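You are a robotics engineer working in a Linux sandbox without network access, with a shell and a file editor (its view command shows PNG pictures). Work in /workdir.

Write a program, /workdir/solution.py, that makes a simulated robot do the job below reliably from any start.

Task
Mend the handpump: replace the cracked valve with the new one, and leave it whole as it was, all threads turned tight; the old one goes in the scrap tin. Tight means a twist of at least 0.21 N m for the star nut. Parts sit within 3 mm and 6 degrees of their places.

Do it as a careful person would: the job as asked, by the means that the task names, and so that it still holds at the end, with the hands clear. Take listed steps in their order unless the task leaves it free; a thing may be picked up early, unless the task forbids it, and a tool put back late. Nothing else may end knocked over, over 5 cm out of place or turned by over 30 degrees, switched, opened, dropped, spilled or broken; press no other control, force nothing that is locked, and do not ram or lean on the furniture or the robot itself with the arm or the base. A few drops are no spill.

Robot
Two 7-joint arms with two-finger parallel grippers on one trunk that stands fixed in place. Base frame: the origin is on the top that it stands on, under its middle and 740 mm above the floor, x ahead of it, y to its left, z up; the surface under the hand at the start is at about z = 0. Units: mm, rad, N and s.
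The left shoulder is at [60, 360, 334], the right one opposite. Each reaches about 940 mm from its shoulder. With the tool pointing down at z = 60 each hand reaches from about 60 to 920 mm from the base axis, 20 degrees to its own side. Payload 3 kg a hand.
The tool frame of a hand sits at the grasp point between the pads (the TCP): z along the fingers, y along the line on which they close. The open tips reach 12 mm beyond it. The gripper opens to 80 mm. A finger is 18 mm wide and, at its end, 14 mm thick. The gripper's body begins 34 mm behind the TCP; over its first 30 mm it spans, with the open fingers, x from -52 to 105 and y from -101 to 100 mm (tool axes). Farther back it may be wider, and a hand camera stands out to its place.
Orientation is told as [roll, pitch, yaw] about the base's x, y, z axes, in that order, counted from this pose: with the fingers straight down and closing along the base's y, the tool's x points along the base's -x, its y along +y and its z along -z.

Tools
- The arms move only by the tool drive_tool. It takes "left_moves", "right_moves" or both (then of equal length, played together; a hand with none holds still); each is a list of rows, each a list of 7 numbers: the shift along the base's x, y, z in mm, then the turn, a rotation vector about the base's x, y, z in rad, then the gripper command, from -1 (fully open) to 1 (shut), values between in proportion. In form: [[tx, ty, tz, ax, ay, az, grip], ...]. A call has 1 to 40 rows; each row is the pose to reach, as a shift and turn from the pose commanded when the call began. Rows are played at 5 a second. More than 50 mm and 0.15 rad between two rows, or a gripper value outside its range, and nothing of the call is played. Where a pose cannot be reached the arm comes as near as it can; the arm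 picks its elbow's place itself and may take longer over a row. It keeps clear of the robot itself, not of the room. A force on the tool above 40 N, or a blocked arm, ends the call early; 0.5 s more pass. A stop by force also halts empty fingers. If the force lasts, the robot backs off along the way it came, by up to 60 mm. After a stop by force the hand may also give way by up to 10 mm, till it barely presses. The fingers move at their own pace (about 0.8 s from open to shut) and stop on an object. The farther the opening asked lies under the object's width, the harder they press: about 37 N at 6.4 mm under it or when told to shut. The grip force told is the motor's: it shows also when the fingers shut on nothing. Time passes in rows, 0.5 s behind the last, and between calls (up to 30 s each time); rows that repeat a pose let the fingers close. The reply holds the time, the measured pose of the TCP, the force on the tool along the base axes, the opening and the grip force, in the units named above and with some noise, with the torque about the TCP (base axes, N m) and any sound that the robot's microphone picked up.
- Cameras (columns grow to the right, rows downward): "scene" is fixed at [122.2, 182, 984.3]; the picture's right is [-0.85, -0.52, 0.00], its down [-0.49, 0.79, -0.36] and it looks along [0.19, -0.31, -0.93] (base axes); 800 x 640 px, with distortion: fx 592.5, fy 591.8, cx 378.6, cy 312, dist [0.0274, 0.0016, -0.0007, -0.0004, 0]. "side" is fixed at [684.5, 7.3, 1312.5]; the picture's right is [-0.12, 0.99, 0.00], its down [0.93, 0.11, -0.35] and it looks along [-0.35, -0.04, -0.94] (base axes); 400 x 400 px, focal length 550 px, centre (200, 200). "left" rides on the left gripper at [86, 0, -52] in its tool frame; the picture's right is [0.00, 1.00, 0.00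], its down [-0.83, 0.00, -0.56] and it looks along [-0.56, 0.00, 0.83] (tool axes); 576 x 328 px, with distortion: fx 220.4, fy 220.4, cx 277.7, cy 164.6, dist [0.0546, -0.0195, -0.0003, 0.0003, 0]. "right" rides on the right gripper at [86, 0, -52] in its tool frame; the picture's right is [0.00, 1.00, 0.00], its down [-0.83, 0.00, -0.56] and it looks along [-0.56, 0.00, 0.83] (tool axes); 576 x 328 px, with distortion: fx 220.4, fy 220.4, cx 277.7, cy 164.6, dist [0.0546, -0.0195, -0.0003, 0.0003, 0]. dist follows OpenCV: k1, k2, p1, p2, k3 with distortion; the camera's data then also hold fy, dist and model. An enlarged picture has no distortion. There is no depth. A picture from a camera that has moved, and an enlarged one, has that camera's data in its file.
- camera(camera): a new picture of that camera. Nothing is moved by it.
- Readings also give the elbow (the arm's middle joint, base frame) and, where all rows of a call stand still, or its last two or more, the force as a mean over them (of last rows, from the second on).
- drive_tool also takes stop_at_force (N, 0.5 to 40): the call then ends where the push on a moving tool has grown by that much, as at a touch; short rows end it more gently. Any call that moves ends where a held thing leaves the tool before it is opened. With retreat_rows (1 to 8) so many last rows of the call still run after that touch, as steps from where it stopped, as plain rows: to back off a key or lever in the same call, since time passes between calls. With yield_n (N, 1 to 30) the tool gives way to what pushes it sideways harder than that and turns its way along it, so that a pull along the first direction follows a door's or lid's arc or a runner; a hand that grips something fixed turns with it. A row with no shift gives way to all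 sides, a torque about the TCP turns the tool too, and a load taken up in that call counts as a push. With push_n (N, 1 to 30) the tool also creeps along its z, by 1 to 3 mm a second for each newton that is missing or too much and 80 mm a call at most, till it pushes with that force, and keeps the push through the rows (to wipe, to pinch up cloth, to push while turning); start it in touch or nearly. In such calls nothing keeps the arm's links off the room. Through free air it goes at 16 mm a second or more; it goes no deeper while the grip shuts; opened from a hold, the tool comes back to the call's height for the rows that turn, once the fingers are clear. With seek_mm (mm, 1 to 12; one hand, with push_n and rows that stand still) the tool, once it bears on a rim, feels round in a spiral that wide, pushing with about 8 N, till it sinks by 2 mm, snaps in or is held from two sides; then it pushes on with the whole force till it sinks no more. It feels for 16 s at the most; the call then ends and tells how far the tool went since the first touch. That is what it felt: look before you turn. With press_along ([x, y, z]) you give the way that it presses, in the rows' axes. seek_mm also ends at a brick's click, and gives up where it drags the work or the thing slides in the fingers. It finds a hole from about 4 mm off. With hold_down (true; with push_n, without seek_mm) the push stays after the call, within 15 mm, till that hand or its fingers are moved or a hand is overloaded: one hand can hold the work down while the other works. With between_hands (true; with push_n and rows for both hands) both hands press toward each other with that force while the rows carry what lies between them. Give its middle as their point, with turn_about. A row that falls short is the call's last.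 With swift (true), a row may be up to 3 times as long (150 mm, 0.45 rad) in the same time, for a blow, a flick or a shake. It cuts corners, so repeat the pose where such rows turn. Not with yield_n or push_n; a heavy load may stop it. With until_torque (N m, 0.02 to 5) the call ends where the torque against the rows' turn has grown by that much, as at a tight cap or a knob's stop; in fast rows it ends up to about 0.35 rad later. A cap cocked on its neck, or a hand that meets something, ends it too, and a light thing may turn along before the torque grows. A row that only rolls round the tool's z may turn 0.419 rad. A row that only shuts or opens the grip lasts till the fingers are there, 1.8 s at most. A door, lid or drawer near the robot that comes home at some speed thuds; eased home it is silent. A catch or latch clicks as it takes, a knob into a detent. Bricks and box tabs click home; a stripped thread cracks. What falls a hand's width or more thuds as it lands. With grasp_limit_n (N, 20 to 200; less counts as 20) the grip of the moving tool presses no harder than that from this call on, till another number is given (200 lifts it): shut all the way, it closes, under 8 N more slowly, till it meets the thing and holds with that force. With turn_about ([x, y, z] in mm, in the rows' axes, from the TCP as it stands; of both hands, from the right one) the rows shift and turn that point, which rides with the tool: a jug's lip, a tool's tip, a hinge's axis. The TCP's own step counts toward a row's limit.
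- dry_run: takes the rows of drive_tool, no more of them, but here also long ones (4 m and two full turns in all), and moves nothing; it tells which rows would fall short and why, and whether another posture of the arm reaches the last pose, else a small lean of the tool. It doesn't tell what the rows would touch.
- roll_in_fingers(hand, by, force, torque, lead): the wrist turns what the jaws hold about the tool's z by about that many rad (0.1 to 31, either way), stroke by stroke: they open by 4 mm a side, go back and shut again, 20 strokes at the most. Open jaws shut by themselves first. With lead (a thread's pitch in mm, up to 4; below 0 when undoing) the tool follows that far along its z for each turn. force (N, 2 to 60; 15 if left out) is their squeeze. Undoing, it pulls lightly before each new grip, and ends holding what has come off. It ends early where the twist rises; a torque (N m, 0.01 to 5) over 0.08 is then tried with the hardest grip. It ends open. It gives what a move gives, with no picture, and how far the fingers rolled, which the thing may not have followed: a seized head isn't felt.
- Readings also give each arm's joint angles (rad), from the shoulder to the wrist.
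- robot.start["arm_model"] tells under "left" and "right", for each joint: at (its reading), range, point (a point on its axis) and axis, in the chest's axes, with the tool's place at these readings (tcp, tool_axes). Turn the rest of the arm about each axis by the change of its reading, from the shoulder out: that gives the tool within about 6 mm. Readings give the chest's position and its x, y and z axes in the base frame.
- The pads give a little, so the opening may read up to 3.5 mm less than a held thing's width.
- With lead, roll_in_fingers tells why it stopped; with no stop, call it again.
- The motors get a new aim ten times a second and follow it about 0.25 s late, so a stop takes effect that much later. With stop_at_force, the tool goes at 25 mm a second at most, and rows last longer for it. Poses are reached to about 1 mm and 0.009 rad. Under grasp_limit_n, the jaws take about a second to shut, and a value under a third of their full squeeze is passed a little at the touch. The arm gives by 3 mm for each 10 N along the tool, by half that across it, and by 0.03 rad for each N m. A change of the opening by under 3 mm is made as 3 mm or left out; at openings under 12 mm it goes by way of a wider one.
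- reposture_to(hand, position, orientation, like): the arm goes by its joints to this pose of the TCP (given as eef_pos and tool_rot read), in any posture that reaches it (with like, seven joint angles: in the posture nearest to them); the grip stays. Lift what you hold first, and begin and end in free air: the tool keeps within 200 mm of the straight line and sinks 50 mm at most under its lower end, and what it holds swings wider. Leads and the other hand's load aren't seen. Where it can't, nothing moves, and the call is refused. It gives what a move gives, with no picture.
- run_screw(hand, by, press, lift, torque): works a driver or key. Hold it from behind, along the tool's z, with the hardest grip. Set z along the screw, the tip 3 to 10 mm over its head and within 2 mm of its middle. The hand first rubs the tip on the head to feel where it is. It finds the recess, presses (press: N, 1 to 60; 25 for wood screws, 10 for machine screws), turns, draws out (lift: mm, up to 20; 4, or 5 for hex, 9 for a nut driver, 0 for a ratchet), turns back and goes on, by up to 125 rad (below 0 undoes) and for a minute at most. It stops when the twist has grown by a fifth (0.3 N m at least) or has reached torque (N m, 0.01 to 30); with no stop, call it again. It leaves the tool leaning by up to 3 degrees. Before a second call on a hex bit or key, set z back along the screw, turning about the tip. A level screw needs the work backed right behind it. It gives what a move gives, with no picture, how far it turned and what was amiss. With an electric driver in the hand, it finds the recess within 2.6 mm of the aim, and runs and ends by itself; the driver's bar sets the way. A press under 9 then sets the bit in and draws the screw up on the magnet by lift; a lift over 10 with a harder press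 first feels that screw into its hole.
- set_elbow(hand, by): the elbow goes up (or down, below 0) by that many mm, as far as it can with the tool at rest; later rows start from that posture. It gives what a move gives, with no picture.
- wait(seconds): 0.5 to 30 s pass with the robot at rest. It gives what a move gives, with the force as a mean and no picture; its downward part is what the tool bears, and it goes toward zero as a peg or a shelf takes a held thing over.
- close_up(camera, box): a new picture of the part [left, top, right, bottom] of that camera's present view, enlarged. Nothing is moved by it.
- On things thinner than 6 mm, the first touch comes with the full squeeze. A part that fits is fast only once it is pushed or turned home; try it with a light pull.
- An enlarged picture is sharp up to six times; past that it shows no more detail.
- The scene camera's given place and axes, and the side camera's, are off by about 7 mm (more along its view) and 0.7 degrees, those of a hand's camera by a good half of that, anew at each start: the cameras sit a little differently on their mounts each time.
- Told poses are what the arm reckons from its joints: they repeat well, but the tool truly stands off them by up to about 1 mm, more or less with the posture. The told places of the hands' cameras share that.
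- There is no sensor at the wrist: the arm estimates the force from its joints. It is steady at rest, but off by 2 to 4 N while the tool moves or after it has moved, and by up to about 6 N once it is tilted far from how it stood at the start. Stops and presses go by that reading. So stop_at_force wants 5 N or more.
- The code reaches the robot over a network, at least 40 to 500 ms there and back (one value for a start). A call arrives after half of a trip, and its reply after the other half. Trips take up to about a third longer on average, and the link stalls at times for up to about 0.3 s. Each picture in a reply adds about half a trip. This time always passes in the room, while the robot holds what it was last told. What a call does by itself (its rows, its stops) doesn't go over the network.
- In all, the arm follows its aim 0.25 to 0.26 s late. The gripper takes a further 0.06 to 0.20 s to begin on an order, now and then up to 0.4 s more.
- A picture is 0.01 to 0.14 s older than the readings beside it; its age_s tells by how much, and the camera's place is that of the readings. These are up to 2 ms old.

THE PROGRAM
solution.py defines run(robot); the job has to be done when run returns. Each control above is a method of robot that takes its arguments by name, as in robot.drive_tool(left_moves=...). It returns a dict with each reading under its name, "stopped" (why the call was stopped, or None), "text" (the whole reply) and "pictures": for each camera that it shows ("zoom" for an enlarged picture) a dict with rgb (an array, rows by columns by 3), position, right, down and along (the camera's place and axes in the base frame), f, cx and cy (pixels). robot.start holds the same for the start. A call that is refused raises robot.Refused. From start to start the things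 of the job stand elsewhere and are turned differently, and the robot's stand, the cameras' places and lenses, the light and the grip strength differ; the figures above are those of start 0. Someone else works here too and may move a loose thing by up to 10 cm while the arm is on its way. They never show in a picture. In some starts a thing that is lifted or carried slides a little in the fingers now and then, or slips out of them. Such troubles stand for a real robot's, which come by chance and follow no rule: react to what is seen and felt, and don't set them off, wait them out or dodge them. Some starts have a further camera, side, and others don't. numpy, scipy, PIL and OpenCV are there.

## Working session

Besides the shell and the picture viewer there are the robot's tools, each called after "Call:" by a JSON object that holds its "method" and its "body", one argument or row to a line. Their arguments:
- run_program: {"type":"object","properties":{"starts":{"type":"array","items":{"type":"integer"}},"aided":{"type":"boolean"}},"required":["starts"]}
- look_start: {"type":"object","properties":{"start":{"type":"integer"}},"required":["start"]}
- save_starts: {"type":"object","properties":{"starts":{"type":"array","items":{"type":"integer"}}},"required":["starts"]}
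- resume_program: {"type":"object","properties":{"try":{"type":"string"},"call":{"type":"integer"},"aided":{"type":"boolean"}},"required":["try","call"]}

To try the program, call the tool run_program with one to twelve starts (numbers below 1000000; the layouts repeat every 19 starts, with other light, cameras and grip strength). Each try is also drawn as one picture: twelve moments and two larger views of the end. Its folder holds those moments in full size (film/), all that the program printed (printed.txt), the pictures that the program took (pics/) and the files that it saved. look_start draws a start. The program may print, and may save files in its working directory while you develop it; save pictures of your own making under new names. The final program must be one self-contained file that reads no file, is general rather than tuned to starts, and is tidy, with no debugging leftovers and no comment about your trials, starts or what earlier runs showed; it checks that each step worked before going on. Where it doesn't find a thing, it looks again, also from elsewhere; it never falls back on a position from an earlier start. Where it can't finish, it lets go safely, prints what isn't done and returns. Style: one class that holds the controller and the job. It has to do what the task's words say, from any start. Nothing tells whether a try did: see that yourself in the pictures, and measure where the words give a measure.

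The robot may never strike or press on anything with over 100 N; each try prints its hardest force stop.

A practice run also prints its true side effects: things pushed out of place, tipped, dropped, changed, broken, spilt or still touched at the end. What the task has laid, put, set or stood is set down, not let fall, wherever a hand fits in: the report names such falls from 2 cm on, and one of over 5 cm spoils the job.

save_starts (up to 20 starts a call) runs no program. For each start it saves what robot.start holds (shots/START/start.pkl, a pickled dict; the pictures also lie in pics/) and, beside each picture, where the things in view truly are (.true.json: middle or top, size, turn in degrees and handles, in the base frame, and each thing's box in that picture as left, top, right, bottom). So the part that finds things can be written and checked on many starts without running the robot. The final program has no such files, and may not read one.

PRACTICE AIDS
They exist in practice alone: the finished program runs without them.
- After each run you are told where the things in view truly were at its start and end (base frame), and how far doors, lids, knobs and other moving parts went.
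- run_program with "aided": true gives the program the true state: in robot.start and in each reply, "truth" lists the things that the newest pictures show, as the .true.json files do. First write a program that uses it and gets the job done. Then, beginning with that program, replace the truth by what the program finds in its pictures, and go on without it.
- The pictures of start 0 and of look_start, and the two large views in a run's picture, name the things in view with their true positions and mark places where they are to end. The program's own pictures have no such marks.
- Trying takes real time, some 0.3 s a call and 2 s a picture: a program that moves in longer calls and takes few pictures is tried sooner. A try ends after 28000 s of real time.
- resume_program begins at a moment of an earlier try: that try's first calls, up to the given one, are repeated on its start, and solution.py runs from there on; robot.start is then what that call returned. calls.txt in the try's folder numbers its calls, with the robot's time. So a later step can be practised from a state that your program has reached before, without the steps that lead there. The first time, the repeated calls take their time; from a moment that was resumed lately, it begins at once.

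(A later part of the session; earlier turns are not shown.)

```bash
cd /workdir && ls && ls dev && wc -l dev/*.py && sed -n 1,420p dev/core.py
```

```text
dev
pics
runs
shots
solution.py
start0
summ.py
c1.py
c2.py
c3.py
cal.py
core.py
data.py
dims.json
e1.py
e2.py
e3.py
e4.py
e5.py
e6.py
fake.py
geo.py
lib.py
meas.py
mont.py
mounts.pkl
pr.sh
rec.pkl
recm.py
t1.py
v1.py
    62 dev/c1.py
    15 dev/c2.py
    42 dev/c3.py
    64 dev/cal.py
  1210 dev/core.py
    14 dev/data.py
    21 dev/e1.py
    26 dev/e2.py
    18 dev/e3.py
    26 dev/e4.py
    20 dev/e5.py
    20 dev/e6.py
    24 dev/fake.py
    77 dev/geo.py
    61 dev/lib.py
    12 dev/meas.py
    12 dev/mont.py
    14 dev/recm.py
     8 dev/t1.py
   589 dev/v1.py
  2335 total
"""Mends the handpump: nuts and barrel off, valves swapped, barrel and nuts back on.

Each thing is a set of convex solids. The hand cameras find it by its colours and then by its
edges, and the same solids keep the hands clear of it. A thing's place is a 4 x 4 frame with its
origin in the middle of its foot. A hand's pose is [x, y, z, yaw, tilt]: the jaws always close
along a level line, and a positive tilt leans the wrist toward the hand's camera.
"""
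import itertools

import cv2
import numpy as np
from scipy.spatial import ConvexHull
from scipy.spatial.transform import Rotation

rad = np.radians
SIDE = {"right": -1, "left": 1}
DOWN = np.diag([-1.0, 1.0, -1.0])
UP = np.array([0.0, 0.0, 1.0, 0.0, 0.0])
PAD = np.array([0.0, 0.0, 5.5])     # the point of the pads that is put on a part's axis
FAR = 60.0                          # distances are not measured beyond this
GREEN, RED, ORANGE, BROWN, GREY = range(1, 6)

STUD_Y = 72.0                       # the pump's measures, in the frame of its base
SEAT_Z, BARREL_Z, NUT_Z = 50.0, 54.0, 64.0
THREAD, PITCH = 7.7, 1.25           # a nut's travel from tight to free, and per turn
TIN_FLOOR = 4.0
NUT_TILT = rad(25)                  # keeps the hand off the barrel
STROKE = rad(45)
STROKES = int(THREAD / PITCH * 2 * np.pi / STROKE)
TIGHT = 0.34                        # N m: the asked 0.21 plus the reading's error


# ---------------------------------------------------------------- geometry

def turn(yaw, tilt=0.0):
    c, s, ct, st = np.cos(yaw), np.sin(yaw), np.cos(tilt), np.sin(tilt)
    return np.array([[c * ct, -s, -c * st], [s * ct, c, -s * st], [st, 0, ct]])


def frame(point, rot=np.eye(3)):
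    at = np.eye(4)
    at[:3, :3], at[:3, 3] = rot, point[:3]
    return at


def put(at, points):
    return np.asarray(points, float) @ at[:3, :3].T + at[:3, 3]


def nudge(at, step, pivot):
    """The frame shifted by step[:3] and turned about the pivot by step[3:]."""
    rot = cv2.Rodrigues(np.array(step[3:], float))[0]
    return frame(pivot + step[:3] + rot @ (at[:3, 3] - pivot), rot @ at[:3, :3])


def wrap(angle):
    return (angle + np.pi) % (2 * np.pi) - np.pi


def heading(at):
    return np.arctan2(at[1, 0], at[0, 0])


def slant(at):
    return np.arccos(np.clip(at[2, 2], -1, 1))


def tool_frame(pose):
    return frame(pose, turn(pose[3], pose[4]) @ DOWN)


def pad_pose(point, yaw, tilt):
    return np.array([*(point - turn(yaw, tilt) @ DOWN @ PAD), yaw, tilt])


def trace(poses, step, swing):
    """Poses along the straight legs between the given ones, without the first."""
    path = []
    for a, b in zip(poses, poses[1:]):
        n = int(max(np.linalg.norm(b[:3] - a[:3]) / step, np.hypot(*(b[3:] - a[3:])) / swing)) + 1
        path += [a + (b - a) * k / n for k in range(1, n + 1)]
    return path


# ---------------------------------------------------------------- shapes

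def ring(radius, z, x=0.0, y=0.0, n=24):
    a = np.arange(n) * 2 * np.pi / n
    return np.stack([x + radius * np.cos(a), y + radius * np.sin(a), np.full(n, float(z))], 1)


def hoop(radius, x, z, lean):
    return ring(radius, 0, n=12) @ turn(0, -rad(lean)).T + [x, 0, z]


def lens(wide, tip, z):
    return np.vstack([ring(wide, z), ring(tip, z, y=STUD_Y), ring(tip, z, y=-STUD_Y)])


def box(low, high):
    return np.array(list(itertools.product(*zip(low, high))), float)


def solid(colour, *points):
    points = np.vstack(points)
    hull = ConvexHull(points)
    return {"colour": colour, "points": points[hull.vertices], "low": points.min(0), "high": points.max(0),
            "planes": np.unique(hull.equations.round(4), axis=0)}


def depth_outside(piece, points):
    return (points @ piece["planes"][:, :3].T + piece["planes"][:, 3]).max(1)


def shape(solids, marks=(), grips=()):
    """marks: closed curves that show as edges; grips: (height on the axis, width)."""
    points = np.vstack([piece["points"] for piece in solids])
    return {"solids": solids, "marks": list(marks), "grips": grips, "points": points,
            "middle": (points.min(0) + points.max(0)) / 2, "size": np.ptp(points, axis=0).max() / 2}


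def skin(model, step):
    """Points on the surface, about a step apart."""
    found = []
    for piece in model["solids"]:
        grid = np.array(list(itertools.product(*[np.linspace(a, b, int((b - a) / step) + 2)
                                                 for a, b in zip(piece["low"], piece["high"])])))
        found += [piece["points"], grid[np.abs(depth_outside(piece, grid) + step / 2) < step / 2 + 0.1]]
    found = np.vstack(found)
    return found[np.unique((found / 5).round(), axis=0, return_index=True)[1]]


def joined(members):
    return shape([solid(p["colour"], p["points"] + shift) for model, shift in members for p in model["solids"]],
                 [mark + shift for model, shift in members for mark in model["marks"]])


def valve(disc, knob):
    return shape([solid(disc, ring(32, 0, n=36), ring(32, 3.2, n=36)),
                  solid(knob, ring(9.9, 3.2), ring(10.5, 19.5), ring(9.7, 21))],
                 [ring(9.7, 21)], [(14.5, 22), (1.6, 64)])


def fingers(gap):
    half = gap / 2
    pad = np.array([[9, half + y, z] for y, z in ((-0.3, -5.6), (9.3, -5.6), (9.3, 9.4), (-0.3, 9.4))])
    tip = box((-9, half - 0.3, -5.6), (9, half + 14.2, 9.4))
    stem = np.vstack([box((-10, half + 7, -7), (10, half + 17, -6.5)), box((-12, half + 8, -45), (12, half + 32, -26))])
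    return shape([solid(0, p * [1, s, 1]) for p in (tip, stem) for s in (1, -1)], [pad, pad * [1, -1, 1]])


NUT = shape([solid(RED, ring(15.4, 3.8), ring(15.4, 14.7), ring(14.6, 16)), solid(RED, ring(8.5, 0), ring(8.5, 4.5))],
            [ring(14.6, 16), ring(4.3, 16), ring(4.3, 0)], [(12, 31)])
BARREL = shape([solid(GREEN, lens(42.8, 16.7, 0), lens(43.4, 17.3, 1.6), lens(43.4, 17.3, 7), lens(42, 16, 10)),
                solid(GREEN, ring(28, 5, n=36), ring(28.3, 135, n=36)),
                solid(GREEN, hoop(10.8, -20, 92, 90), hoop(10.8, -57, 92, 90)),
                solid(GREEN, hoop(10.8, -57, 92, 90), hoop(10.8, -67, 86.7, 45), hoop(10.8, -75.3, 66, 0)),
                solid(GREEN, box((20, -9, 101), (45, 9, 135)))],
               [ring(22.5, 135, n=36), ring(4.2, 10, y=STUD_Y), ring(4.2, 10, y=-STUD_Y)],
               [(106, 57), (122, 57), (38, 57)])
BASE = shape([solid(GREEN, box((-74.5, -58.8, 0), (54.5, 58.8, 6.6))), solid(GREEN, ring(30, 3), ring(30, 42)),
              solid(GREEN, lens(43.2, 17, 40.6), lens(43.2, 17, 49.2)),
              solid(ORANGE, hoop(10.8, 25, 24, 90), hoop(10.8, 74, 24, 90)),
              *[solid(0, ring(4, 49, y=y, n=8), ring(3.5, 77, y=y, n=8)) for y in (STUD_Y, -STUD_Y)]],
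             [ring(37.1, 52.6, n=36)])
SHAPES = {
    "left nut": NUT, "right nut": NUT, "barrel": BARREL, "base": BASE,
    "old valve": valve(BROWN, GREEN), "new valve": valve(ORANGE, ORANGE),
    "pump": joined([(BASE, [0, 0, 0]), (BARREL, [0, 0, BARREL_Z]), *[(NUT, [0, y, NUT_Z]) for y in (STUD_Y, -STUD_Y)]]),
    "tin": shape([solid(GREY, box(low, high)) for low, high in (
        ((-65, -50, 0), (65, 50, 2)), ((-65, -50, 0), (-62, 50, 30)), ((62, -50, 0), (65, 50, 30)),
        ((-65, -50, 0), (65, -47, 30)), ((-65, 47, 0), (65, 50, 30)))]),
    "leaflet": shape([solid(GREY, box((0, -210, 0), (3, 210, 297)) @ turn(0, -rad(27)).T + [0, 0, 1.4]),
                      solid(0, box((10, -160, 0), (193, 160, 1)), box((105, -160, 200), (110, 160, 201)))]),
    "robot": shape([solid(0, ring(52, 0), ring(52, 1000)), solid(0, box((-65, -30, 80), (85, 30, 135))),
                    *[solid(0, box((-94, y - 95, 0), (132, y + 95, 60))) for y in (-360, 360)],
                    *[solid(0, ring(72, 0, 60, y), ring(72, 420, 60, y)) for y in (-360, 360)]])}
LOOSE = ("barrel", "old valve", "new valve", "left nut", "right nut")
SKINS = {name: skin(SHAPES[name], 11) for name in LOOSE}
PALM = skin(shape([solid(0, box((-21, -102, -60), (21, 102, -34)), box((-32, -102, -100), (32, 102, -70))),
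                   solid(0, box((-52, -18, -82), (-28, 18, -46))),
                   solid(0, box((72, -14, -86), (92, 14, -51)), box((92, -14, -86), (107, 14, -66))),
                   solid(0, box((-48, -128, -155), (15, -45, -108))),
                   solid(0, ring(46, -106), ring(46, -230))]), 17)
FINGER = np.vstack([box((-9, 0, z), (9, 14, z + 6)) for z in (-6, 6)] + [box((-10, 9, -34), (10, 28, -20)), [[0, 0, 12]]])


def finger_points(gap):
    one = FINGER + [0, gap / 2, 0]
    return np.vstack([one, one * [1, -1, 1]])


def distance(points, things):
    """The least distance from the points to the (shape, frame) pairs."""
    least = FAR
    for model, at in things:
        local = (points - at[:3, 3]) @ at[:3, :3]
        low, high = local.min(0) - least, local.max(0) + least
        for piece in model["solids"]:
            if (piece["low"] < high).all() and (piece["high"] > low).all():
                margin = max(least, 0)
                near = local[((local > piece["low"] - margin) & (local < piece["high"] + margin)).all(1)]
                least = min(least, depth_outside(piece, near).min(initial=FAR))
    return least


def middle(model, at):
    return put(at, model["middle"])


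def lowest(model, at):
    return (model["points"] @ at[2, :3]).min() + at[2, 3]


def holding_pose(model, held, point, yaw, tilt=None):
    """The hand's pose that stands the held part on the point: upright, unless a tilt is given."""
    if tilt is None:
        tilt = np.arctan2(-held[0, 2], -held[2, 2])
    at = tool_frame([0, 0, 0, yaw, tilt]) @ held
    return np.array([*(point - np.array([at[0, 3], at[1, 3], lowest(model, at)])), yaw, tilt])


# ---------------------------------------------------------------- pictures

def project(view, points):
    seen = (points - view["eye"][:3, 3]) @ view["eye"][:3, :3]
    return seen[..., :2] / np.maximum(seen[..., 2:], 8) * view["f"] + view["centre"]


def scale_at(view, point):
    """Pixels per mm."""
    return view["f"] / max(30, (point - view["eye"][:3, 3]) @ view["eye"][:3, 2])


def sample(image, pixels, outside=0):
    pixels = pixels.astype(np.float32)
    return cv2.remap(image, pixels[..., 0], pixels[..., 1], cv2.INTER_LINEAR, borderValue=(outside,) * 3)


def fill(image, pixels, value):
    cv2.fillConvexPoly(image, cv2.convexHull((pixels * 8).astype(np.int32)), value, shift=3)


def colour_evidence(tone):
    """For each colour from -1 (surely not) to 1; tone is log R/G, log B/G, log G less the table's."""
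    u, v, light = tone.transpose(2, 0, 1)
    red = (u + 0.6 * v - 0.3) / 0.08
    return np.clip([0 * u, (-0.2 - u) / 0.06, red, np.minimum((u - v - 0.38) / 0.1, -red),
                    np.min([(-0.95 - light) / 0.2, u / 0.05, -red, (v + 0.3) / 0.1], 0),
                    np.minimum((v - u - 0.11) / 0.05, (u + 0.25) / 0.06)], -1, 1)


def weigh(view, model, others, shrink):
    """A smaller copy of the view with the evidence for a shape; what other things explain is left out."""
    size = (round(view["tone"].shape[1] / shrink), round(view["tone"].shape[0] / shrink))
    small = dict(view, f=view["f"] / shrink, centre=(view["centre"] + 0.5) / shrink - 0.5)
    evidence = colour_evidence(cv2.resize(view["tone"], size, interpolation=cv2.INTER_AREA))
    for other, at in others + [(view["fingers"], view["tool"])]:
        for piece in other["solids"]:
            cover = np.zeros(size[::-1], np.uint8)
            points = put(at, piece["points"])
            if ((points - view["eye"][:3, 3]) @ view["eye"][:3, 2]).max() > 8:
                fill(cover, project(small, points), 1)
            cover = cv2.dilate(cover, np.ones((3, 3))) > 0
            evidence[:, cover] = np.maximum(evidence[:, cover], 0 if other is view["fingers"] else -0.25)
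            mimics = [piece["colour"]]
            if other is BASE:
                mimics += [ORANGE] * (model is not SHAPES["new valve"] or piece["colour"] == ORANGE)
            elif other is SHAPES["leaflet"] or not piece["colour"]:
                mimics = range(1, 6)
            for colour in mimics:
                evidence[colour][cover] = np.minimum(evidence[colour][cover], 0)
    if model is SHAPES["leaflet"]:
        evidence[GREY] = np.maximum(evidence[GREY], evidence[GREEN])
    small["evidence"] = evidence
    return small


def overlap(model, at, view):
    """The evidence summed over the shape's outline in a weighed view, and that outline's area."""
    pieces = [(put(at, piece["points"]), piece["colour"]) for piece in model["solids"] if piece["colour"]]
    pieces.sort(key=lambda p: -np.sum((p[0].mean(0) - view["eye"][:3, 3]) ** 2))
    pixels = [project(view, points) for points, _ in pieces]
    size, every = view["evidence"].shape[:0:-1], np.vstack(pixels)
    low, high = np.clip(every.min(0), 0, size).astype(int), np.clip(every.max(0) + 2, 0, size).astype(int)
    if (high <= low).any():
        return 0.0, 0
    label = np.zeros((high - low)[::-1], np.uint8)
    for outline, (_, colour) in zip(pixels, pieces):
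        fill(label, outline - low, colour)
    window = view["evidence"][:, low[1]:high[1], low[0]:high[0]]
    return float(np.take_along_axis(window, label[None], 0).sum()), np.count_nonzero(label)


def peaks(model, views, height, count):
    """The places at that height where the views agree best on the shape's colours."""
    grid = np.mgrid[-40:660:5, -560:561:5, height:height + 1].reshape(3, 140, -1).transpose(1, 2, 0)
    colours = list({piece["colour"] for piece in model["solids"]})
    heat = sum(sample(view["evidence"][colours].max(0), project(view, grid)) for view in views)
    blur = model["size"] / 10
    heat = cv2.GaussianBlur(heat, (0, 0), blur) - cv2.GaussianBlur(heat, (0, 0), 2 * blur)
    top = (heat == cv2.dilate(heat, np.ones((9, 9)))) & (heat > 0.02)
    return list(grid[top][np.argsort(-heat[top])[:count]])


def attitudes(model, point, loose):
    """Frames of a shape with its middle at the point, in all the ways that it may stand or lie."""
    spins = 1 if loose and model is not BARREL else 12
    rots = [turn(a * 2 * np.pi / spins) for a in range(spins)]
    if loose:
        rots += [turn(0, np.pi)] + [turn(rad(a), rad(t)) @ turn(rad(s)) for a in range(0, 360, 30)
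                                    for t in (25, 55, 90, 140)[:3 if spins > 1 else 4]
                                    for s in range(0, 360, 60 if spins > 1 else 360)]
    return [frame(point - rot @ model["middle"], rot) for rot in rots]


def grounded(model, at, moves):
    """The frame raised out of the table; or set on it, if the moves keep its height."""
    height = lowest(model, at)
    return frame(at[:3, 3] - [0, 0, min(height, 0) if moves[:, 2].any() else height], at[:3, :3])


def climb(score, at, moves, pivot, tries, rng):
    """A random search with shrinking steps for the frame with the best score."""
    best, at = score(at)
    for size in np.geomspace(1, 0.06, tries):
        step = size * (rng.normal(size=len(moves)) * (rng.random(len(moves)) < 0.55)) @ moves
        value, trial = score(nudge(at, step, put(at, pivot)))
        if value > best:
            best, at = value, trial
    return best, at


def hidden(points, eye, things):
    covered = np.zeros(len(points), bool)
    for model, at in things:
        local, source = put(np.linalg.inv(at), points), put(np.linalg.inv(at), eye)
        for piece in model["solids"]:
            normals, offsets = piece["planes"][:, :3], piece["planes"][:, 3] + 0.25
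            a, b = local @ normals.T + offsets, normals @ source + offsets
            share = a / np.where(a == b, 1e-9, a - b)
            covered |= np.where(a > b, share, 0).max(1).clip(0) < np.where(a <= b, share, 1).min(1).clip(max=1)
    return covered


def edge_points(model, at, view, blockers):
    """Points (in the shape's frame) on its visible outlines and marks, and the normals in the picture."""
    curves = [piece["points"][cv2.convexHull(project(view, put(at, piece["points"])).astype(np.float32),
                                             returnPoints=False).ravel()] for piece in model["solids"]] + model["marks"]
    a, b = np.vstack(curves), np.vstack([np.roll(curve, -1, 0) for curve in curves])
    along = project(view, put(at, b)) - project(view, put(at, a))
    length = np.linalg.norm(along, axis=1).clip(1e-6, 1500)
    ends = np.cumsum(length)
    spots = np.arange(1, ends[-1], np.clip(ends[-1] / 300, 2, 8))
    k = np.searchsorted(ends, spots)
    points = b[k] + (a[k] - b[k]) * ((ends[k] - spots) / length[k])[:, None]
    normals = along[k, ::-1] * [-1, 1] / np.linalg.norm(along[k], axis=1, keepdims=True).clip(1e-6)
    pixels = project(view, put(at, points))
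    keep = ((pixels > 12) & (pixels < np.array(view["lab"].shape[1::-1]) - 12)).all(1)
    keep[keep] = ~hidden(put(at, points[keep]), view["eye"][:3, 3], [(model, at)] + blockers)
    return points[keep], normals[keep]


def nearest_edges(view, pixels, normals, reach):
    """How far along each normal the likeliest edge lies, and how clear it is (0 to 1)."""
    steps = np.arange(-int(reach) - 3, int(reach) + 4.0)
    lines = pixels[:, None] + steps[:, None] * normals[:, None]
    profile = sum(sample(view["lab"], lines + side * normals[:, None, ::-1] * [-1, 1]) for side in (-2, 0, 2)) / 3
    slope = np.linalg.norm((profile[:, 2:] - profile[:, :-2]) * [0.6, 1, 1], axis=2)
    before, here, after, steps = slope[:, :-2], slope[:, 1:-1], slope[:, 2:], steps[2:-2]
    strength = here * (here >= before) * (here >= after)
    best = np.arange(len(pixels)), (np.sqrt(strength) * np.exp(-0.5 * (steps / reach) ** 2)).argmax(1)
    bend = np.minimum(before[best] - 2 * here[best] + after[best], -1e-6)
    return steps[best[1]] + np.clip(0.5 * (before[best] - after[best]) / bend, -0.5, 0.5), np.clip(strength[best] / 6, 0, 1)


def fit_edges(place, count, reaches):
    """Fits unknowns of unit spread to edges. place(x) lists (shape, frame, view, blockers).

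    Returns the unknowns and the share of the outlines that lies on edges in the pictures.
    """
    x, share = np.zeros(count), 0.0
    for reach in reaches:
        found, limits, weights, hits = {}, [], [], []
        for k, (model, at, view, blockers) in enumerate(place(x)):
            points, normals = edge_points(model, at, view, blockers)
            if len(points) >= 8:
                pixels, scale = project(view, put(at, points)), scale_at(view, put(at, points).mean(0))
                error = 0.5 + 0.25 * scale
                shift, clear = nearest_edges(view, pixels, normals, max(2, reach * scale))
                found[k] = points, normals / error, pixels + normals * shift[:, None]
                weights.append(clear * min(1, 40 / len(points)))
                limits.append(np.full(len(points), max(1, 0.3 * reach * scale / error)))
                hits.append((np.abs(shift) < 1.6 * error) * np.minimum(1, 1.6 * clear))
        if not found:
            return x, 0.0
        weights, limits, share = np.concatenate(weights), np.concatenate(limits), np.concatenate(hits).mean()

        def misses(unknowns):
            return np.concatenate([((project(view, put(at, found[k][0])) - found[k][2]) * found[k][1]).sum(1)
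                                   for k, (_, at, view, _) in enumerate(place(unknowns)) if k in found])
        miss, step = misses(x), np.zeros(count)
        slope = np.stack([(misses(x + 0.01 * unit) - miss) / 0.01 for unit in np.eye(count)], 1)
        for k in range(6):
            weight = weights / (1 + ((miss + slope @ step) / (limits * max(1, 3 - k))) ** 2)
            step = -np.linalg.solve(slope.T @ (slope * weight[:, None]) + np.eye(count), slope.T @ (weight * miss) + x)
        x = x + step
    return x, share


def standing(shift, spin=0.0):
    """Moves of a thing that keeps its height and stays upright."""
    return np.diag([shift, shift, 0, 0, 0, spin])[[0, 1, 5]]


def tumbling(shift, spin):
    return np.diag([shift] * 3 + [spin] * 3)


# ---------------------------------------------------------------- the controller and the job
```

```bash
cd /workdir && sed -n 420,830p dev/core.py
```

```text
# ---------------------------------------------------------------- the controller and the job

class Mender:
    def __init__(self, robot):
        self.robot, self.now = robot, robot.start
        self.rng = np.random.default_rng(0)
        self.where = {"robot": np.eye(4)}               # the frames of the things that stand
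        self.load = {}                                  # hand: (name, frame in the tool, width)
        self.mount = {hand: np.eye(4) for hand in SIDE}
        self.table_tone, self.overview = {}, []
        self.pose = {hand: np.zeros(5) for hand in SIDE}
        self.aim, self.opening = {}, {hand: self.gap(hand) for hand in SIDE}
        for hand in SIDE:
            self.take_reading(hand)

    # ------------------------------------------------------------ moving

    def gap(self, hand):
        return self.now[hand + "_finger_gap"]

    def tool(self, hand):
        return frame(self.now[hand + "_eef_pos"], Rotation.from_euler("xyz", self.now[hand + "_tool_rot"]).as_matrix() @ DOWN)

    def take_reading(self, hand):
        """Counts further moves from the measured pose."""
        at, yaw = self.tool(hand), self.pose[hand][3]
        yaw += wrap(np.arctan2(-at[0, 1], at[1, 1]) - yaw)
        self.aim[hand], self.pose[hand] = at, np.array([*at[:3, 3], yaw, np.arctan2(-at[2, 0], -at[2, 2])])

    def rows(self, hand, steps):
        aim = self.aim[hand]
        return [[*map(float, pose[:3] - aim[:3, 3]),
                 *map(float, Rotation.from_matrix(tool_frame(pose)[:3, :3] @ aim[:3, :3].T).as_rotvec()),
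                 float(np.clip(1 - gap / 40, -1, 1))] for pose, gap in steps]

    def play(self, hand, steps, **options):
        """Plays (pose, opening) steps; False if they were stopped. Raises if the load is lost."""
        while steps:
            count = 1
            while count < min(40, len(steps)) and abs(steps[count][0][3] - self.pose[hand][3]) < 2.6:
                count += 1
            self.now = self.robot.drive_tool(**{hand + "_moves": self.rows(hand, steps[:count])}, **options)
            (pose, self.opening[hand]), steps = steps[count - 1], steps[count:]
            self.aim[hand], self.pose[hand] = tool_frame(pose), pose.copy()
            stopped = self.now["stopped"]
            if stopped:
                self.take_reading(hand)
            if hand in self.load and (self.gap(hand) < self.load[hand][2] - 8 or "left the tool" in (stopped or "")):
                raise RuntimeError("the %s has left the fingers" % self.load.pop(hand)[0])
            if stopped:
                return False
        return True

    def move(self, hand, *poses, gap=None, step=40.0, rest=0, **options):
        path = trace([self.pose[hand], *poses], step, 0.135) + [poses[-1]] * rest
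        return self.play(hand, [(pose, self.opening[hand] if gap is None else gap) for pose in path], **options)

    def grip(self, hand, gap):
        self.play(hand, [(self.pose[hand], gap)] * 2)
        return self.gap(hand)

    def touch_down(self, hand, pose):
        """Lowers the load until it bears; returns how far above the pose that is."""
        if self.move(hand, pose + 5 * UP, step=4, stop_at_force=12):
            self.move(hand, pose - 12 * UP, step=1.3, stop_at_force=8)
        self.take_reading(hand)
        return self.pose[hand][2] - pose[2]

    # ------------------------------------------------------------ planning

    def things(self, *skip):
        return [(SHAPES[name], at) for name, at in self.where.items() if name not in skip]

    def room(self, poses, points, things=None):
        """The least distance of points that ride with the tool from the things and the table."""
        points = np.vstack([put(tool_frame(pose), points) for pose in poses])
        return min(points[:, 2].min(), distance(points, self.things() if things is None else things))

    def strain(self, hand, pose):
        """How awkward a pose is for the arm; infinite where it is out of the question."""
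        back = turn(pose[3], pose[4])[:, 2]
        reach = pose[:3] + 207 * back - [60, 360 * SIDE[hand], 334]
        span = np.linalg.norm(reach)
        twist = abs(pose[3] - np.arctan2(reach[1], reach[0]) + SIDE[hand] * np.pi / 4)
        if not 225 < span < 800 or twist > 2.5:
            return np.inf
        inward = -back[:2] @ reach[:2] / np.linalg.norm(reach[:2])
        return (max(0, 410 - span) / 30 + max(0, span - 600) / 100 + 2 * max(0, twist - 1.3) + 0.2 * twist
                + 2 * abs(pose[4]) + 8 * max(0, inward - 0.15))

    def crowding(self, pose, gap, things):
        """How tightly the hand sits among the things at a pose and above it; infinite if it touches."""
        poses = [pose + rise * UP for rise in (0, 20, 40)]
        room = self.room(poses, PALM, things)
        if room < 4 or self.room(poses, finger_points(gap), things) < 1.5:
            return np.inf
        return max(0, 25 - room) / 5

    def dry_run(self, hand, poses):
        steps = [(pose, self.opening[hand]) for pose in trace([self.pose[hand], *poses], 400, 1.5)]
        return self.robot.dry_run(**{hand + "_moves": self.rows(hand, steps)})["text"]

    def route(self, hand, goal, then=()):
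        """Corners of a clear way to the goal, from where the arm can go on to the further poses."""
        start, points = self.pose[hand], [PALM, finger_points(self.gap(hand))]
        if hand in self.load:
            points.append(put(self.load[hand][1], SKINS[self.load[hand][0]]))
        points = np.vstack(points)
        ends = min(self.room([start], points), self.room([goal], points)) - 1.5
        top, ways, refusals = max(start[2], goal[2]), [[goal]], 0
        for z in [top] + [z for z in (90, 130, 180, 240, 300, 360) if z > top + 20]:
            a, b = start + UP * (z - start[2]), goal + UP * (z - goal[2])
            ways += [[a, b, goal]] + [[a, np.array([x, *via[1:]]), b, goal] for x in (270, 360) for via in ((a + b) / 2, b, a)]
        for need in sorted({min(ends, 20), min(ends, 6)}, reverse=True):
            for way in list(ways):
                path = trace([start, *way], 20, 0.15)
                if all(self.room(path[k:k + 3], points) >= need for k in range(0, len(path), 3)):
                    verdict = self.dry_run(hand, way + list(then))
                    if "every row is in reach" in verdict:
                        return way
                    ways, refusals = [other for other in ways if other is not way], refusals + 1
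                    if refusals >= 5 or "no clear posture" in verdict:
                        return None
        return None

    def travel(self, hand, goal, way=None):
        way = way or self.route(hand, goal)
        if way is None:
            raise RuntimeError("the %s hand has no clear way" % hand)
        if not self.move(hand, *way, step=25 if hand in self.load else 40):
            raise RuntimeError("the %s hand was stopped on its way" % hand)
        if np.linalg.norm(self.tool(hand)[:3, 3] - goal[:3]) > 1.5:
            self.take_reading(hand)
            self.move(hand, goal, step=15)
            if np.linalg.norm(self.tool(hand)[:3, 3] - goal[:3]) > 5:
                self.take_reading(hand)
                raise RuntimeError("the %s hand fell short" % hand)

    def go(self, hand, goal):
        """Travels to the goal if there is a way to it."""
        if np.abs((self.pose[hand] - goal) * [1, 1, 1, 100, 100]).max() < 3:
            return True
        way = self.route(hand, goal)
        if way:
            self.travel(hand, goal, way)
        return bool(way)

    def stand_by(self, hand):
        for x, y, yaw in ((440, 500, 60), (480, 460, 30), (500, 400, 45)):
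            if self.go(hand, np.array([x, y * SIDE[hand], 330, -SIDE[hand] * rad(yaw), 0])):
                return

    def make_way_for(self, hand):
        self.stand_by("left" if hand == "right" else "right")

    # ------------------------------------------------------------ seeing

    def view(self, hand, point=None, radius=0.0):
        """A picture of a hand's camera: whole, or enlarged about a point (None if that is out of view)."""
        if point is None:
            self.now = self.robot.camera(camera=hand)
            picture = self.now["pictures"][hand]
            matrix = np.array([[picture["f"], 0, picture["cx"]], [0, picture.get("fy", picture["f"]), picture["cy"]], [0, 0, 1]])
            plain = matrix.copy()
            plain[1, 1] = picture["f"]
            maps = cv2.initUndistortRectifyMap(matrix, np.array(picture.get("dist", np.zeros(5)), float), None, plain,
                                               picture["rgb"].shape[1::-1], cv2.CV_32FC1)
            rgb = cv2.remap(picture["rgb"], *maps, cv2.INTER_LINEAR, borderMode=cv2.BORDER_REPLICATE)
        else:
            whole = next(view for view in self.overview if view["hand"] == hand)
            whole = dict(whole, eye=self.tool(hand) @ np.linalg.inv(whole["tool"]) @ whole["told"] @ self.mount[hand])
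            pixel, size = project(whole, point), np.array(whole["lab"].shape[1::-1])
            if (pixel < 0).any() or (pixel > size).any():
                return None
            half = np.clip(radius * scale_at(whole, point), 28, size[1] / 2 - 4) * size / size[1]
            pixel = np.clip(pixel, half, size - half)
            self.now = self.robot.close_up(camera=hand, box=[int(k) for k in (*(pixel - half), *(pixel + half))])
            picture = self.now["pictures"]["zoom"]
            rgb = picture["rgb"]
        told = frame(picture["position"], np.array([picture[axis] for axis in ("right", "down", "along")], float).T)
        logs = np.log(cv2.GaussianBlur(rgb.astype(np.float32), (0, 0), 0.8) + 4)
        tone = np.dstack([logs[..., 0] - logs[..., 1], logs[..., 2] - logs[..., 1], logs[..., 1]])
        if hand not in self.table_tone:
            self.table_tone[hand] = np.median(tone[15:150, 200:380].reshape(-1, 3), axis=0)
        return {"hand": hand, "told": told, "eye": told @ self.mount[hand], "f": picture["f"],
                "centre": np.array([picture["cx"], picture["cy"]]), "tone": tone - self.table_tone[hand],
                "lab": cv2.GaussianBlur(cv2.cvtColor(rgb.astype(np.float32) / 255, cv2.COLOR_RGB2Lab), (0, 0), 0.8),
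                "tool": self.tool(hand), "fingers": fingers(self.gap(hand))}

    def close_views(self, hand, name, at):
        view = self.view(hand, middle(SHAPES[name], at), SHAPES[name]["size"] * 1.15 + 14)
        return [view] if view else []

    def calibrate(self, hand, views, pump=None):
        """Finds how a camera sits on its hand, from the pads and from the pump; returns the pump's frame."""
        spread, moves = np.array([3, 3, 7, 0.005, 0.005, 0.005]), standing(4, 0.03)

        def unpack(x, mount):
            return nudge(mount, x[:6] * spread, np.zeros(3)), pump is not None and nudge(pump, x[6:] @ moves, pump[:3, 3])

        def place(x, mount):
            mount, at = unpack(x, mount)
            items = []
            for view in views:
                view, grip = dict(view, eye=view["told"] @ mount), view["fingers"]
                items.append((dict(grip, solids=grip["solids"][:2]), view["tool"], view, []))
                if pump is not None:
                    items.append((SHAPES["pump"], at, view, [(grip, view["tool"])] + self.things("base", "robot", *LOOSE)))
            return items
        starts = [self.mount[hand]] if pump is not None else [frame([0, 0, z]) for z in (-12, -4, 4, 12)]
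        fits = [(fit_edges(lambda x: place(x, mount), 9, (5, 4, 3, 2, 1.5, 1, 1)), mount) for mount in starts]
        (x, share), mount = max(fits, key=lambda fit: fit[0][1])
        if share < 0.35:
            raise RuntimeError("the %s camera's pictures do not fit the pads and the pump" % hand)
        self.mount[hand], at = unpack(x, mount)
        for view in views + [view for view in self.overview if view["hand"] == hand]:
            view["eye"] = view["told"] @ self.mount[hand]
        return at

    def match(self, name, views, seeds, moves, keep=1, tries=120, pivot=None, settle=False):
        """The best few frames of a thing by colour: (evidence, share of the outline that agrees, frame)."""
        model, point = SHAPES[name], middle(SHAPES[name], seeds[0])
        views = [weigh(view, model, self.things(name), max(1, scale_at(view, point) * model["size"] / 36)) for view in views]
        areas = [(scale_at(view, point) * model["size"]) ** 2 for view in views]

        def score(at):
            at = grounded(model, at, moves) if settle else at
            return sum(overlap(model, at, view)[0] / area for view, area in zip(views, areas)), at
        pivot = model["middle"] if pivot is None else pivot
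        ranked = sorted(map(score, seeds), key=lambda pair: -pair[0])
        ranked = [climb(score, at, moves, pivot, tries // 3, self.rng) for _, at in ranked[:4 * keep]]
        ranked = [climb(score, at, moves / 2, pivot, tries, self.rng) for _, at in sorted(ranked, key=lambda pair: -pair[0])[:keep]]
        return sorted([(value, max(total / max(area, 1) for total, area in [overlap(model, at, view) for view in views]), at)
                       for value, at in ranked], key=lambda item: -item[0])

    def refine(self, name, views, at, moves, pivot=None):
        """The frame of a thing by its edges, and the share of them that the pictures bear out."""
        model = SHAPES[name]
        pivot, others = put(at, model["middle"] if pivot is None else pivot), self.things(name)
        x, share = fit_edges(lambda x: [(model, nudge(at, x @ moves, pivot), view, others + [(view["fingers"], view["tool"])])
                                        for view in views], len(moves), (3, 2, 1.5, 1, 1))
        return nudge(at, x @ moves, pivot), share

    def levelled(self, name, at):
        """The frame stood quite upright, and on the table, where it is so within the pictures' error."""
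        model = SHAPES[name]
        if slant(at) * model["size"] < 2.5:
            at = frame(middle(model, at) - turn(heading(at)) @ model["middle"], turn(heading(at)))
            at[2, 3] *= at[2, 3] > 2.5
        return at

    def confirm(self, name, views):
        """Looks for a thing close to its known place and notes where it is; False if it is not there."""
        at, size = self.where[name], SHAPES[name]["size"]
        if not views:
            return False
        on_table = slant(at) < 1e-3 and at[2, 3] == 0
        spin = 2 / size * (name in ("barrel", "tin"))
        _, agree, at = self.match(name, views, [at], standing(4, spin) if on_table else tumbling(1.5, 1 / size))[0]
        at, share = self.refine(name, views, at, standing(3, spin) if on_table else tumbling(2, 1.5 / size))
        if agree < (-0.3 if name == "tin" else 0.2) or share < 0.4:
            return False
        self.where[name] = self.levelled(name, at)
        return True

    def rough_place(self, name, views):
        """Where whole pictures show a thing, or None."""
        model, loose = SHAPES[name], name in LOOSE
        weighed = [weigh(view, model, self.things(name), 1) for view in views]
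        points = [point for rise in (0, 50)[:1 + loose] for point in peaks(model, weighed, int(model["middle"][2]) + rise, 3)]
        moves = tumbling(model["size"] / 5, 0.25) if loose else standing(model["size"] / 4, 0.2)
        found = [self.match(name, views, attitudes(model, point, loose)[::1 + 2 * (name == "barrel")], moves, settle=True)[0]
                 for point in points]
        found = [item for item in found if item[1] > (0.0 if name == "tin" else 0.2)]
        return max(found, key=lambda item: item[0])[2] if found else None

    def exact_place(self, name, views, rough):
        """The frame of a thing from enlarged pictures, and the share of its edges that they bear out."""
        model, size = SHAPES[name], SHAPES[name]["size"]
        if name not in LOOSE:
            return self.refine(name, views, self.match(name, views, [rough], standing(5, 0.06))[0][2], standing(4, 0.05))
        seeds = attitudes(model, middle(model, rough), True)
        found = self.match(name, views, [rough] + seeds, tumbling(size / 7, 0.2), keep=4, tries=240, settle=True)
        flat = [at for at in seeds if abs(at[2, 2]) > 0.99]
        for group in ([at for at in flat if at[2, 2] > 0], [at for at in flat if at[2, 2] < 0]):
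            found += self.match(name, views, group, np.diag([1, 1, 1, 0, 0, 1.5 / size]) * size / 7, settle=True)
        fits = [(*self.refine(name, views, at, tumbling(3, 2 / size)), value) for value, _, at in found]
        best = max(value for *_, value in fits)
        at, share, _ = max(fits, key=lambda fit: fit[1] + fit[2] / max(best, 1e-6) + 0.04 * (slant(fit[0]) < 0.1))
        return self.levelled(name, at), share

    def lookouts(self):
        """Moves the free hands from one pair of high poses to the next, and gives each pair's pictures."""
        for x, y, yaw in ((380, 300, 90), (330, 210, 40), (420, 400, 20), (420, 230, 130)):
            hands = [hand for hand in SIDE if hand not in self.load
                     and self.go(hand, np.array([x, y * SIDE[hand], 345, -SIDE[hand] * rad(yaw), 0]))]
            if hands:
                yield [self.view(hand) for hand in hands]

    def find(self, *names):
        """Looks for things all over the table, from further places till each is well seen."""
        wanted, whole, close = list(names), [], {name: [] for name in names}
        for views in self.lookouts():
            whole += views
            for name in list(wanted):
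                rough = self.rough_place(name, whole)
                if rough is None:
                    continue
                if name != "leaflet":
                    close[name] += [view for hand in (view["hand"] for view in views) for view in self.close_views(hand, name, rough)]
                    clear = [view for view in close[name] if self.shows(view, name, rough)]
                    if len(clear) < (1 if self.is_plainly_standing(name, rough) else 2):
                        continue
                    rough, share = self.exact_place(name, clear, rough)
                    if share < 0.35:
                        continue
                self.where[name] = rough
                wanted.remove(name)
            if not wanted:
                return
        raise RuntimeError("the %s cannot be found" % " and the ".join(wanted))

    def shows(self, view, name, at):
        """Whether a good part of a thing is within the view and not behind others."""
        points = put(at, SHAPES[name]["points"][::3])
        pixels = project(view, points)
        inside = ((pixels > 0) & (pixels < view["lab"].shape[1::-1])).all(1)
        return np.mean(inside & ~hidden(points, view["eye"][:3, 3], self.things(name) + [(view["fingers"], view["tool"])])) > 0.4

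    def is_plainly_standing(self, name, at):
        return name not in LOOSE

    def survey(self):
        """Raises the hands, learns how their cameras sit, and finds the things of the job."""
        for hand in SIDE:
            self.move(hand, self.pose[hand] + UP * max(0, 345 - self.pose[hand][2]), gap=80)
        self.overview = next(self.lookouts())
        for view in self.overview:
            self.calibrate(view["hand"], [view])
        self.find("pump", "leaflet")
        self.note_pump(self.where.pop("pump"), SIDE)
        self.find("tin", "new valve")

    def note_pump(self, at, nuts):
        self.where["base"] = at
        for name in ["barrel"] + [hand + " nut" for hand in nuts]:
            self.where[name] = self.home(name)

    def home(self, name):
        """A part's place in the whole pump."""
        if name.endswith("nut"):
            return self.where["base"] @ frame([0, STUD_Y * SIDE[name.split()[0]], NUT_Z])
        return self.where["base"] @ frame([0, 0, BARREL_Z if name == "barrel" else SEAT_Z])

    def check_load(self, hand, swung=0.0):
        """Measures how the held part sits in the fingers, where it may have slid or swung."""
        name, held, width = self.load[hand]
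        tool, size = tool_frame(self.pose[hand]), SHAPES[name]["size"]
        at, pad = tool @ held, put(tool, PAD)
        views = self.close_views(hand, name, at) or [self.view(hand)]
        pivot, (ahead, across, up), none = put(np.linalg.inv(at), pad), turn(self.pose[hand][3]).T, np.zeros(3)
        moves = np.array([[*3 * up, *none], [*none, *0.06 * across], [*none, *0.04 * at[:3, 2] * (name == "barrel")]])
        seeds = [nudge(at, np.array([*-slide * up, *angle * across]), pad)
                 for slide in (0, 5, 10) for angle in np.linspace(0, swung, 1 + int(abs(swung) / 0.15))]
        moves = np.vstack([moves, [*0.6 * ahead, *none], [*0.5 * across, *none], [*none, *0.01 * ahead]])
        fits = [self.refine(name, views, start, moves, pivot)
                for start in (at, self.match(name, views, seeds, moves[:3], pivot=pivot)[0][2])]
        at, share = fits[int(fits[1][1] > fits[0][1] + 0.03)]
        if share > 0.3:
            self.load[hand] = name, np.linalg.inv(tool) @ at, width

    # ------------------------------------------------------------ picking and placing

    def is_bare(self, points):
        """Whether the first pictures show nothing but table at the points."""
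        tones = [sample(view["tone"], project(view, points[None]), 9)[0] for view in self.overview]
        return np.any([(np.abs(tone) < [0.1, 0.12, 0.9]).all(1) for tone in tones], axis=0).mean() > 0.95

    def elbow_room(self, name, at):
        """How far a part that stands there is from the other things, less what it needs."""
        points = put(at, SKINS[name][::3])
        least = distance(points, self.things(name)) - 40
        need = 185 if name == "barrel" else 115
        for other in ("base", "tin", "new valve", "old valve", "barrel"):
            if other != name and other in self.where:
                least = min(least, np.linalg.norm(at[:2, 3] - self.where[other][:2, 3]) - max(need, 150 * (other == "barrel")))
        return least

    def spots(self, name, start):
        """Free places on the table for a part, each with a cost for the way there from the start."""
        found, model = [], SHAPES[name]
        low = self.things(name, "base", "barrel", "robot")
        for x, y in itertools.product(range(150, 511, 20), range(-440, 441, 20)):
            at = frame([x, y, 0], turn(heading(self.where["base"])))
            if self.elbow_room(name, at) > 0 and self.is_bare(np.vstack([
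                    ring(share * (model["size"] + 25), 0, x, y, 12) for share in (0.3, 0.65, 1)])):
                line = np.linspace([*start[:2], 12], [x, y, 12], 10)[2:]
                feet = (line[:, None] + put(frame([0, 0, 0], at[:3, :3]), model["solids"][0]["points"][::4] * [1, 1, 0])).reshape(-1, 3)
                found.append((np.hypot(x - start[0], y - start[1]) / 100 + 2.5 * (distance(feet, low) < 12), at))
        return sorted(found, key=lambda item: item[0])

    def target(self, name, goal):
        if goal == "tin":
            return self.where["tin"] @ frame([0, 0, TIN_FLOOR])
        return self.home(name) @ frame([0, 0, THREAD * name.endswith("nut")])

    def has_arrived(self, name, goal):
        at = self.where[name]
        if goal == "aside":
            return slant(at) < 0.05 and at[2, 3] < 3 and self.elbow_room(name, at) > -20
        off = np.linalg.inv(self.where["tin"] if goal == "tin" else self.home(name)) @ at
```

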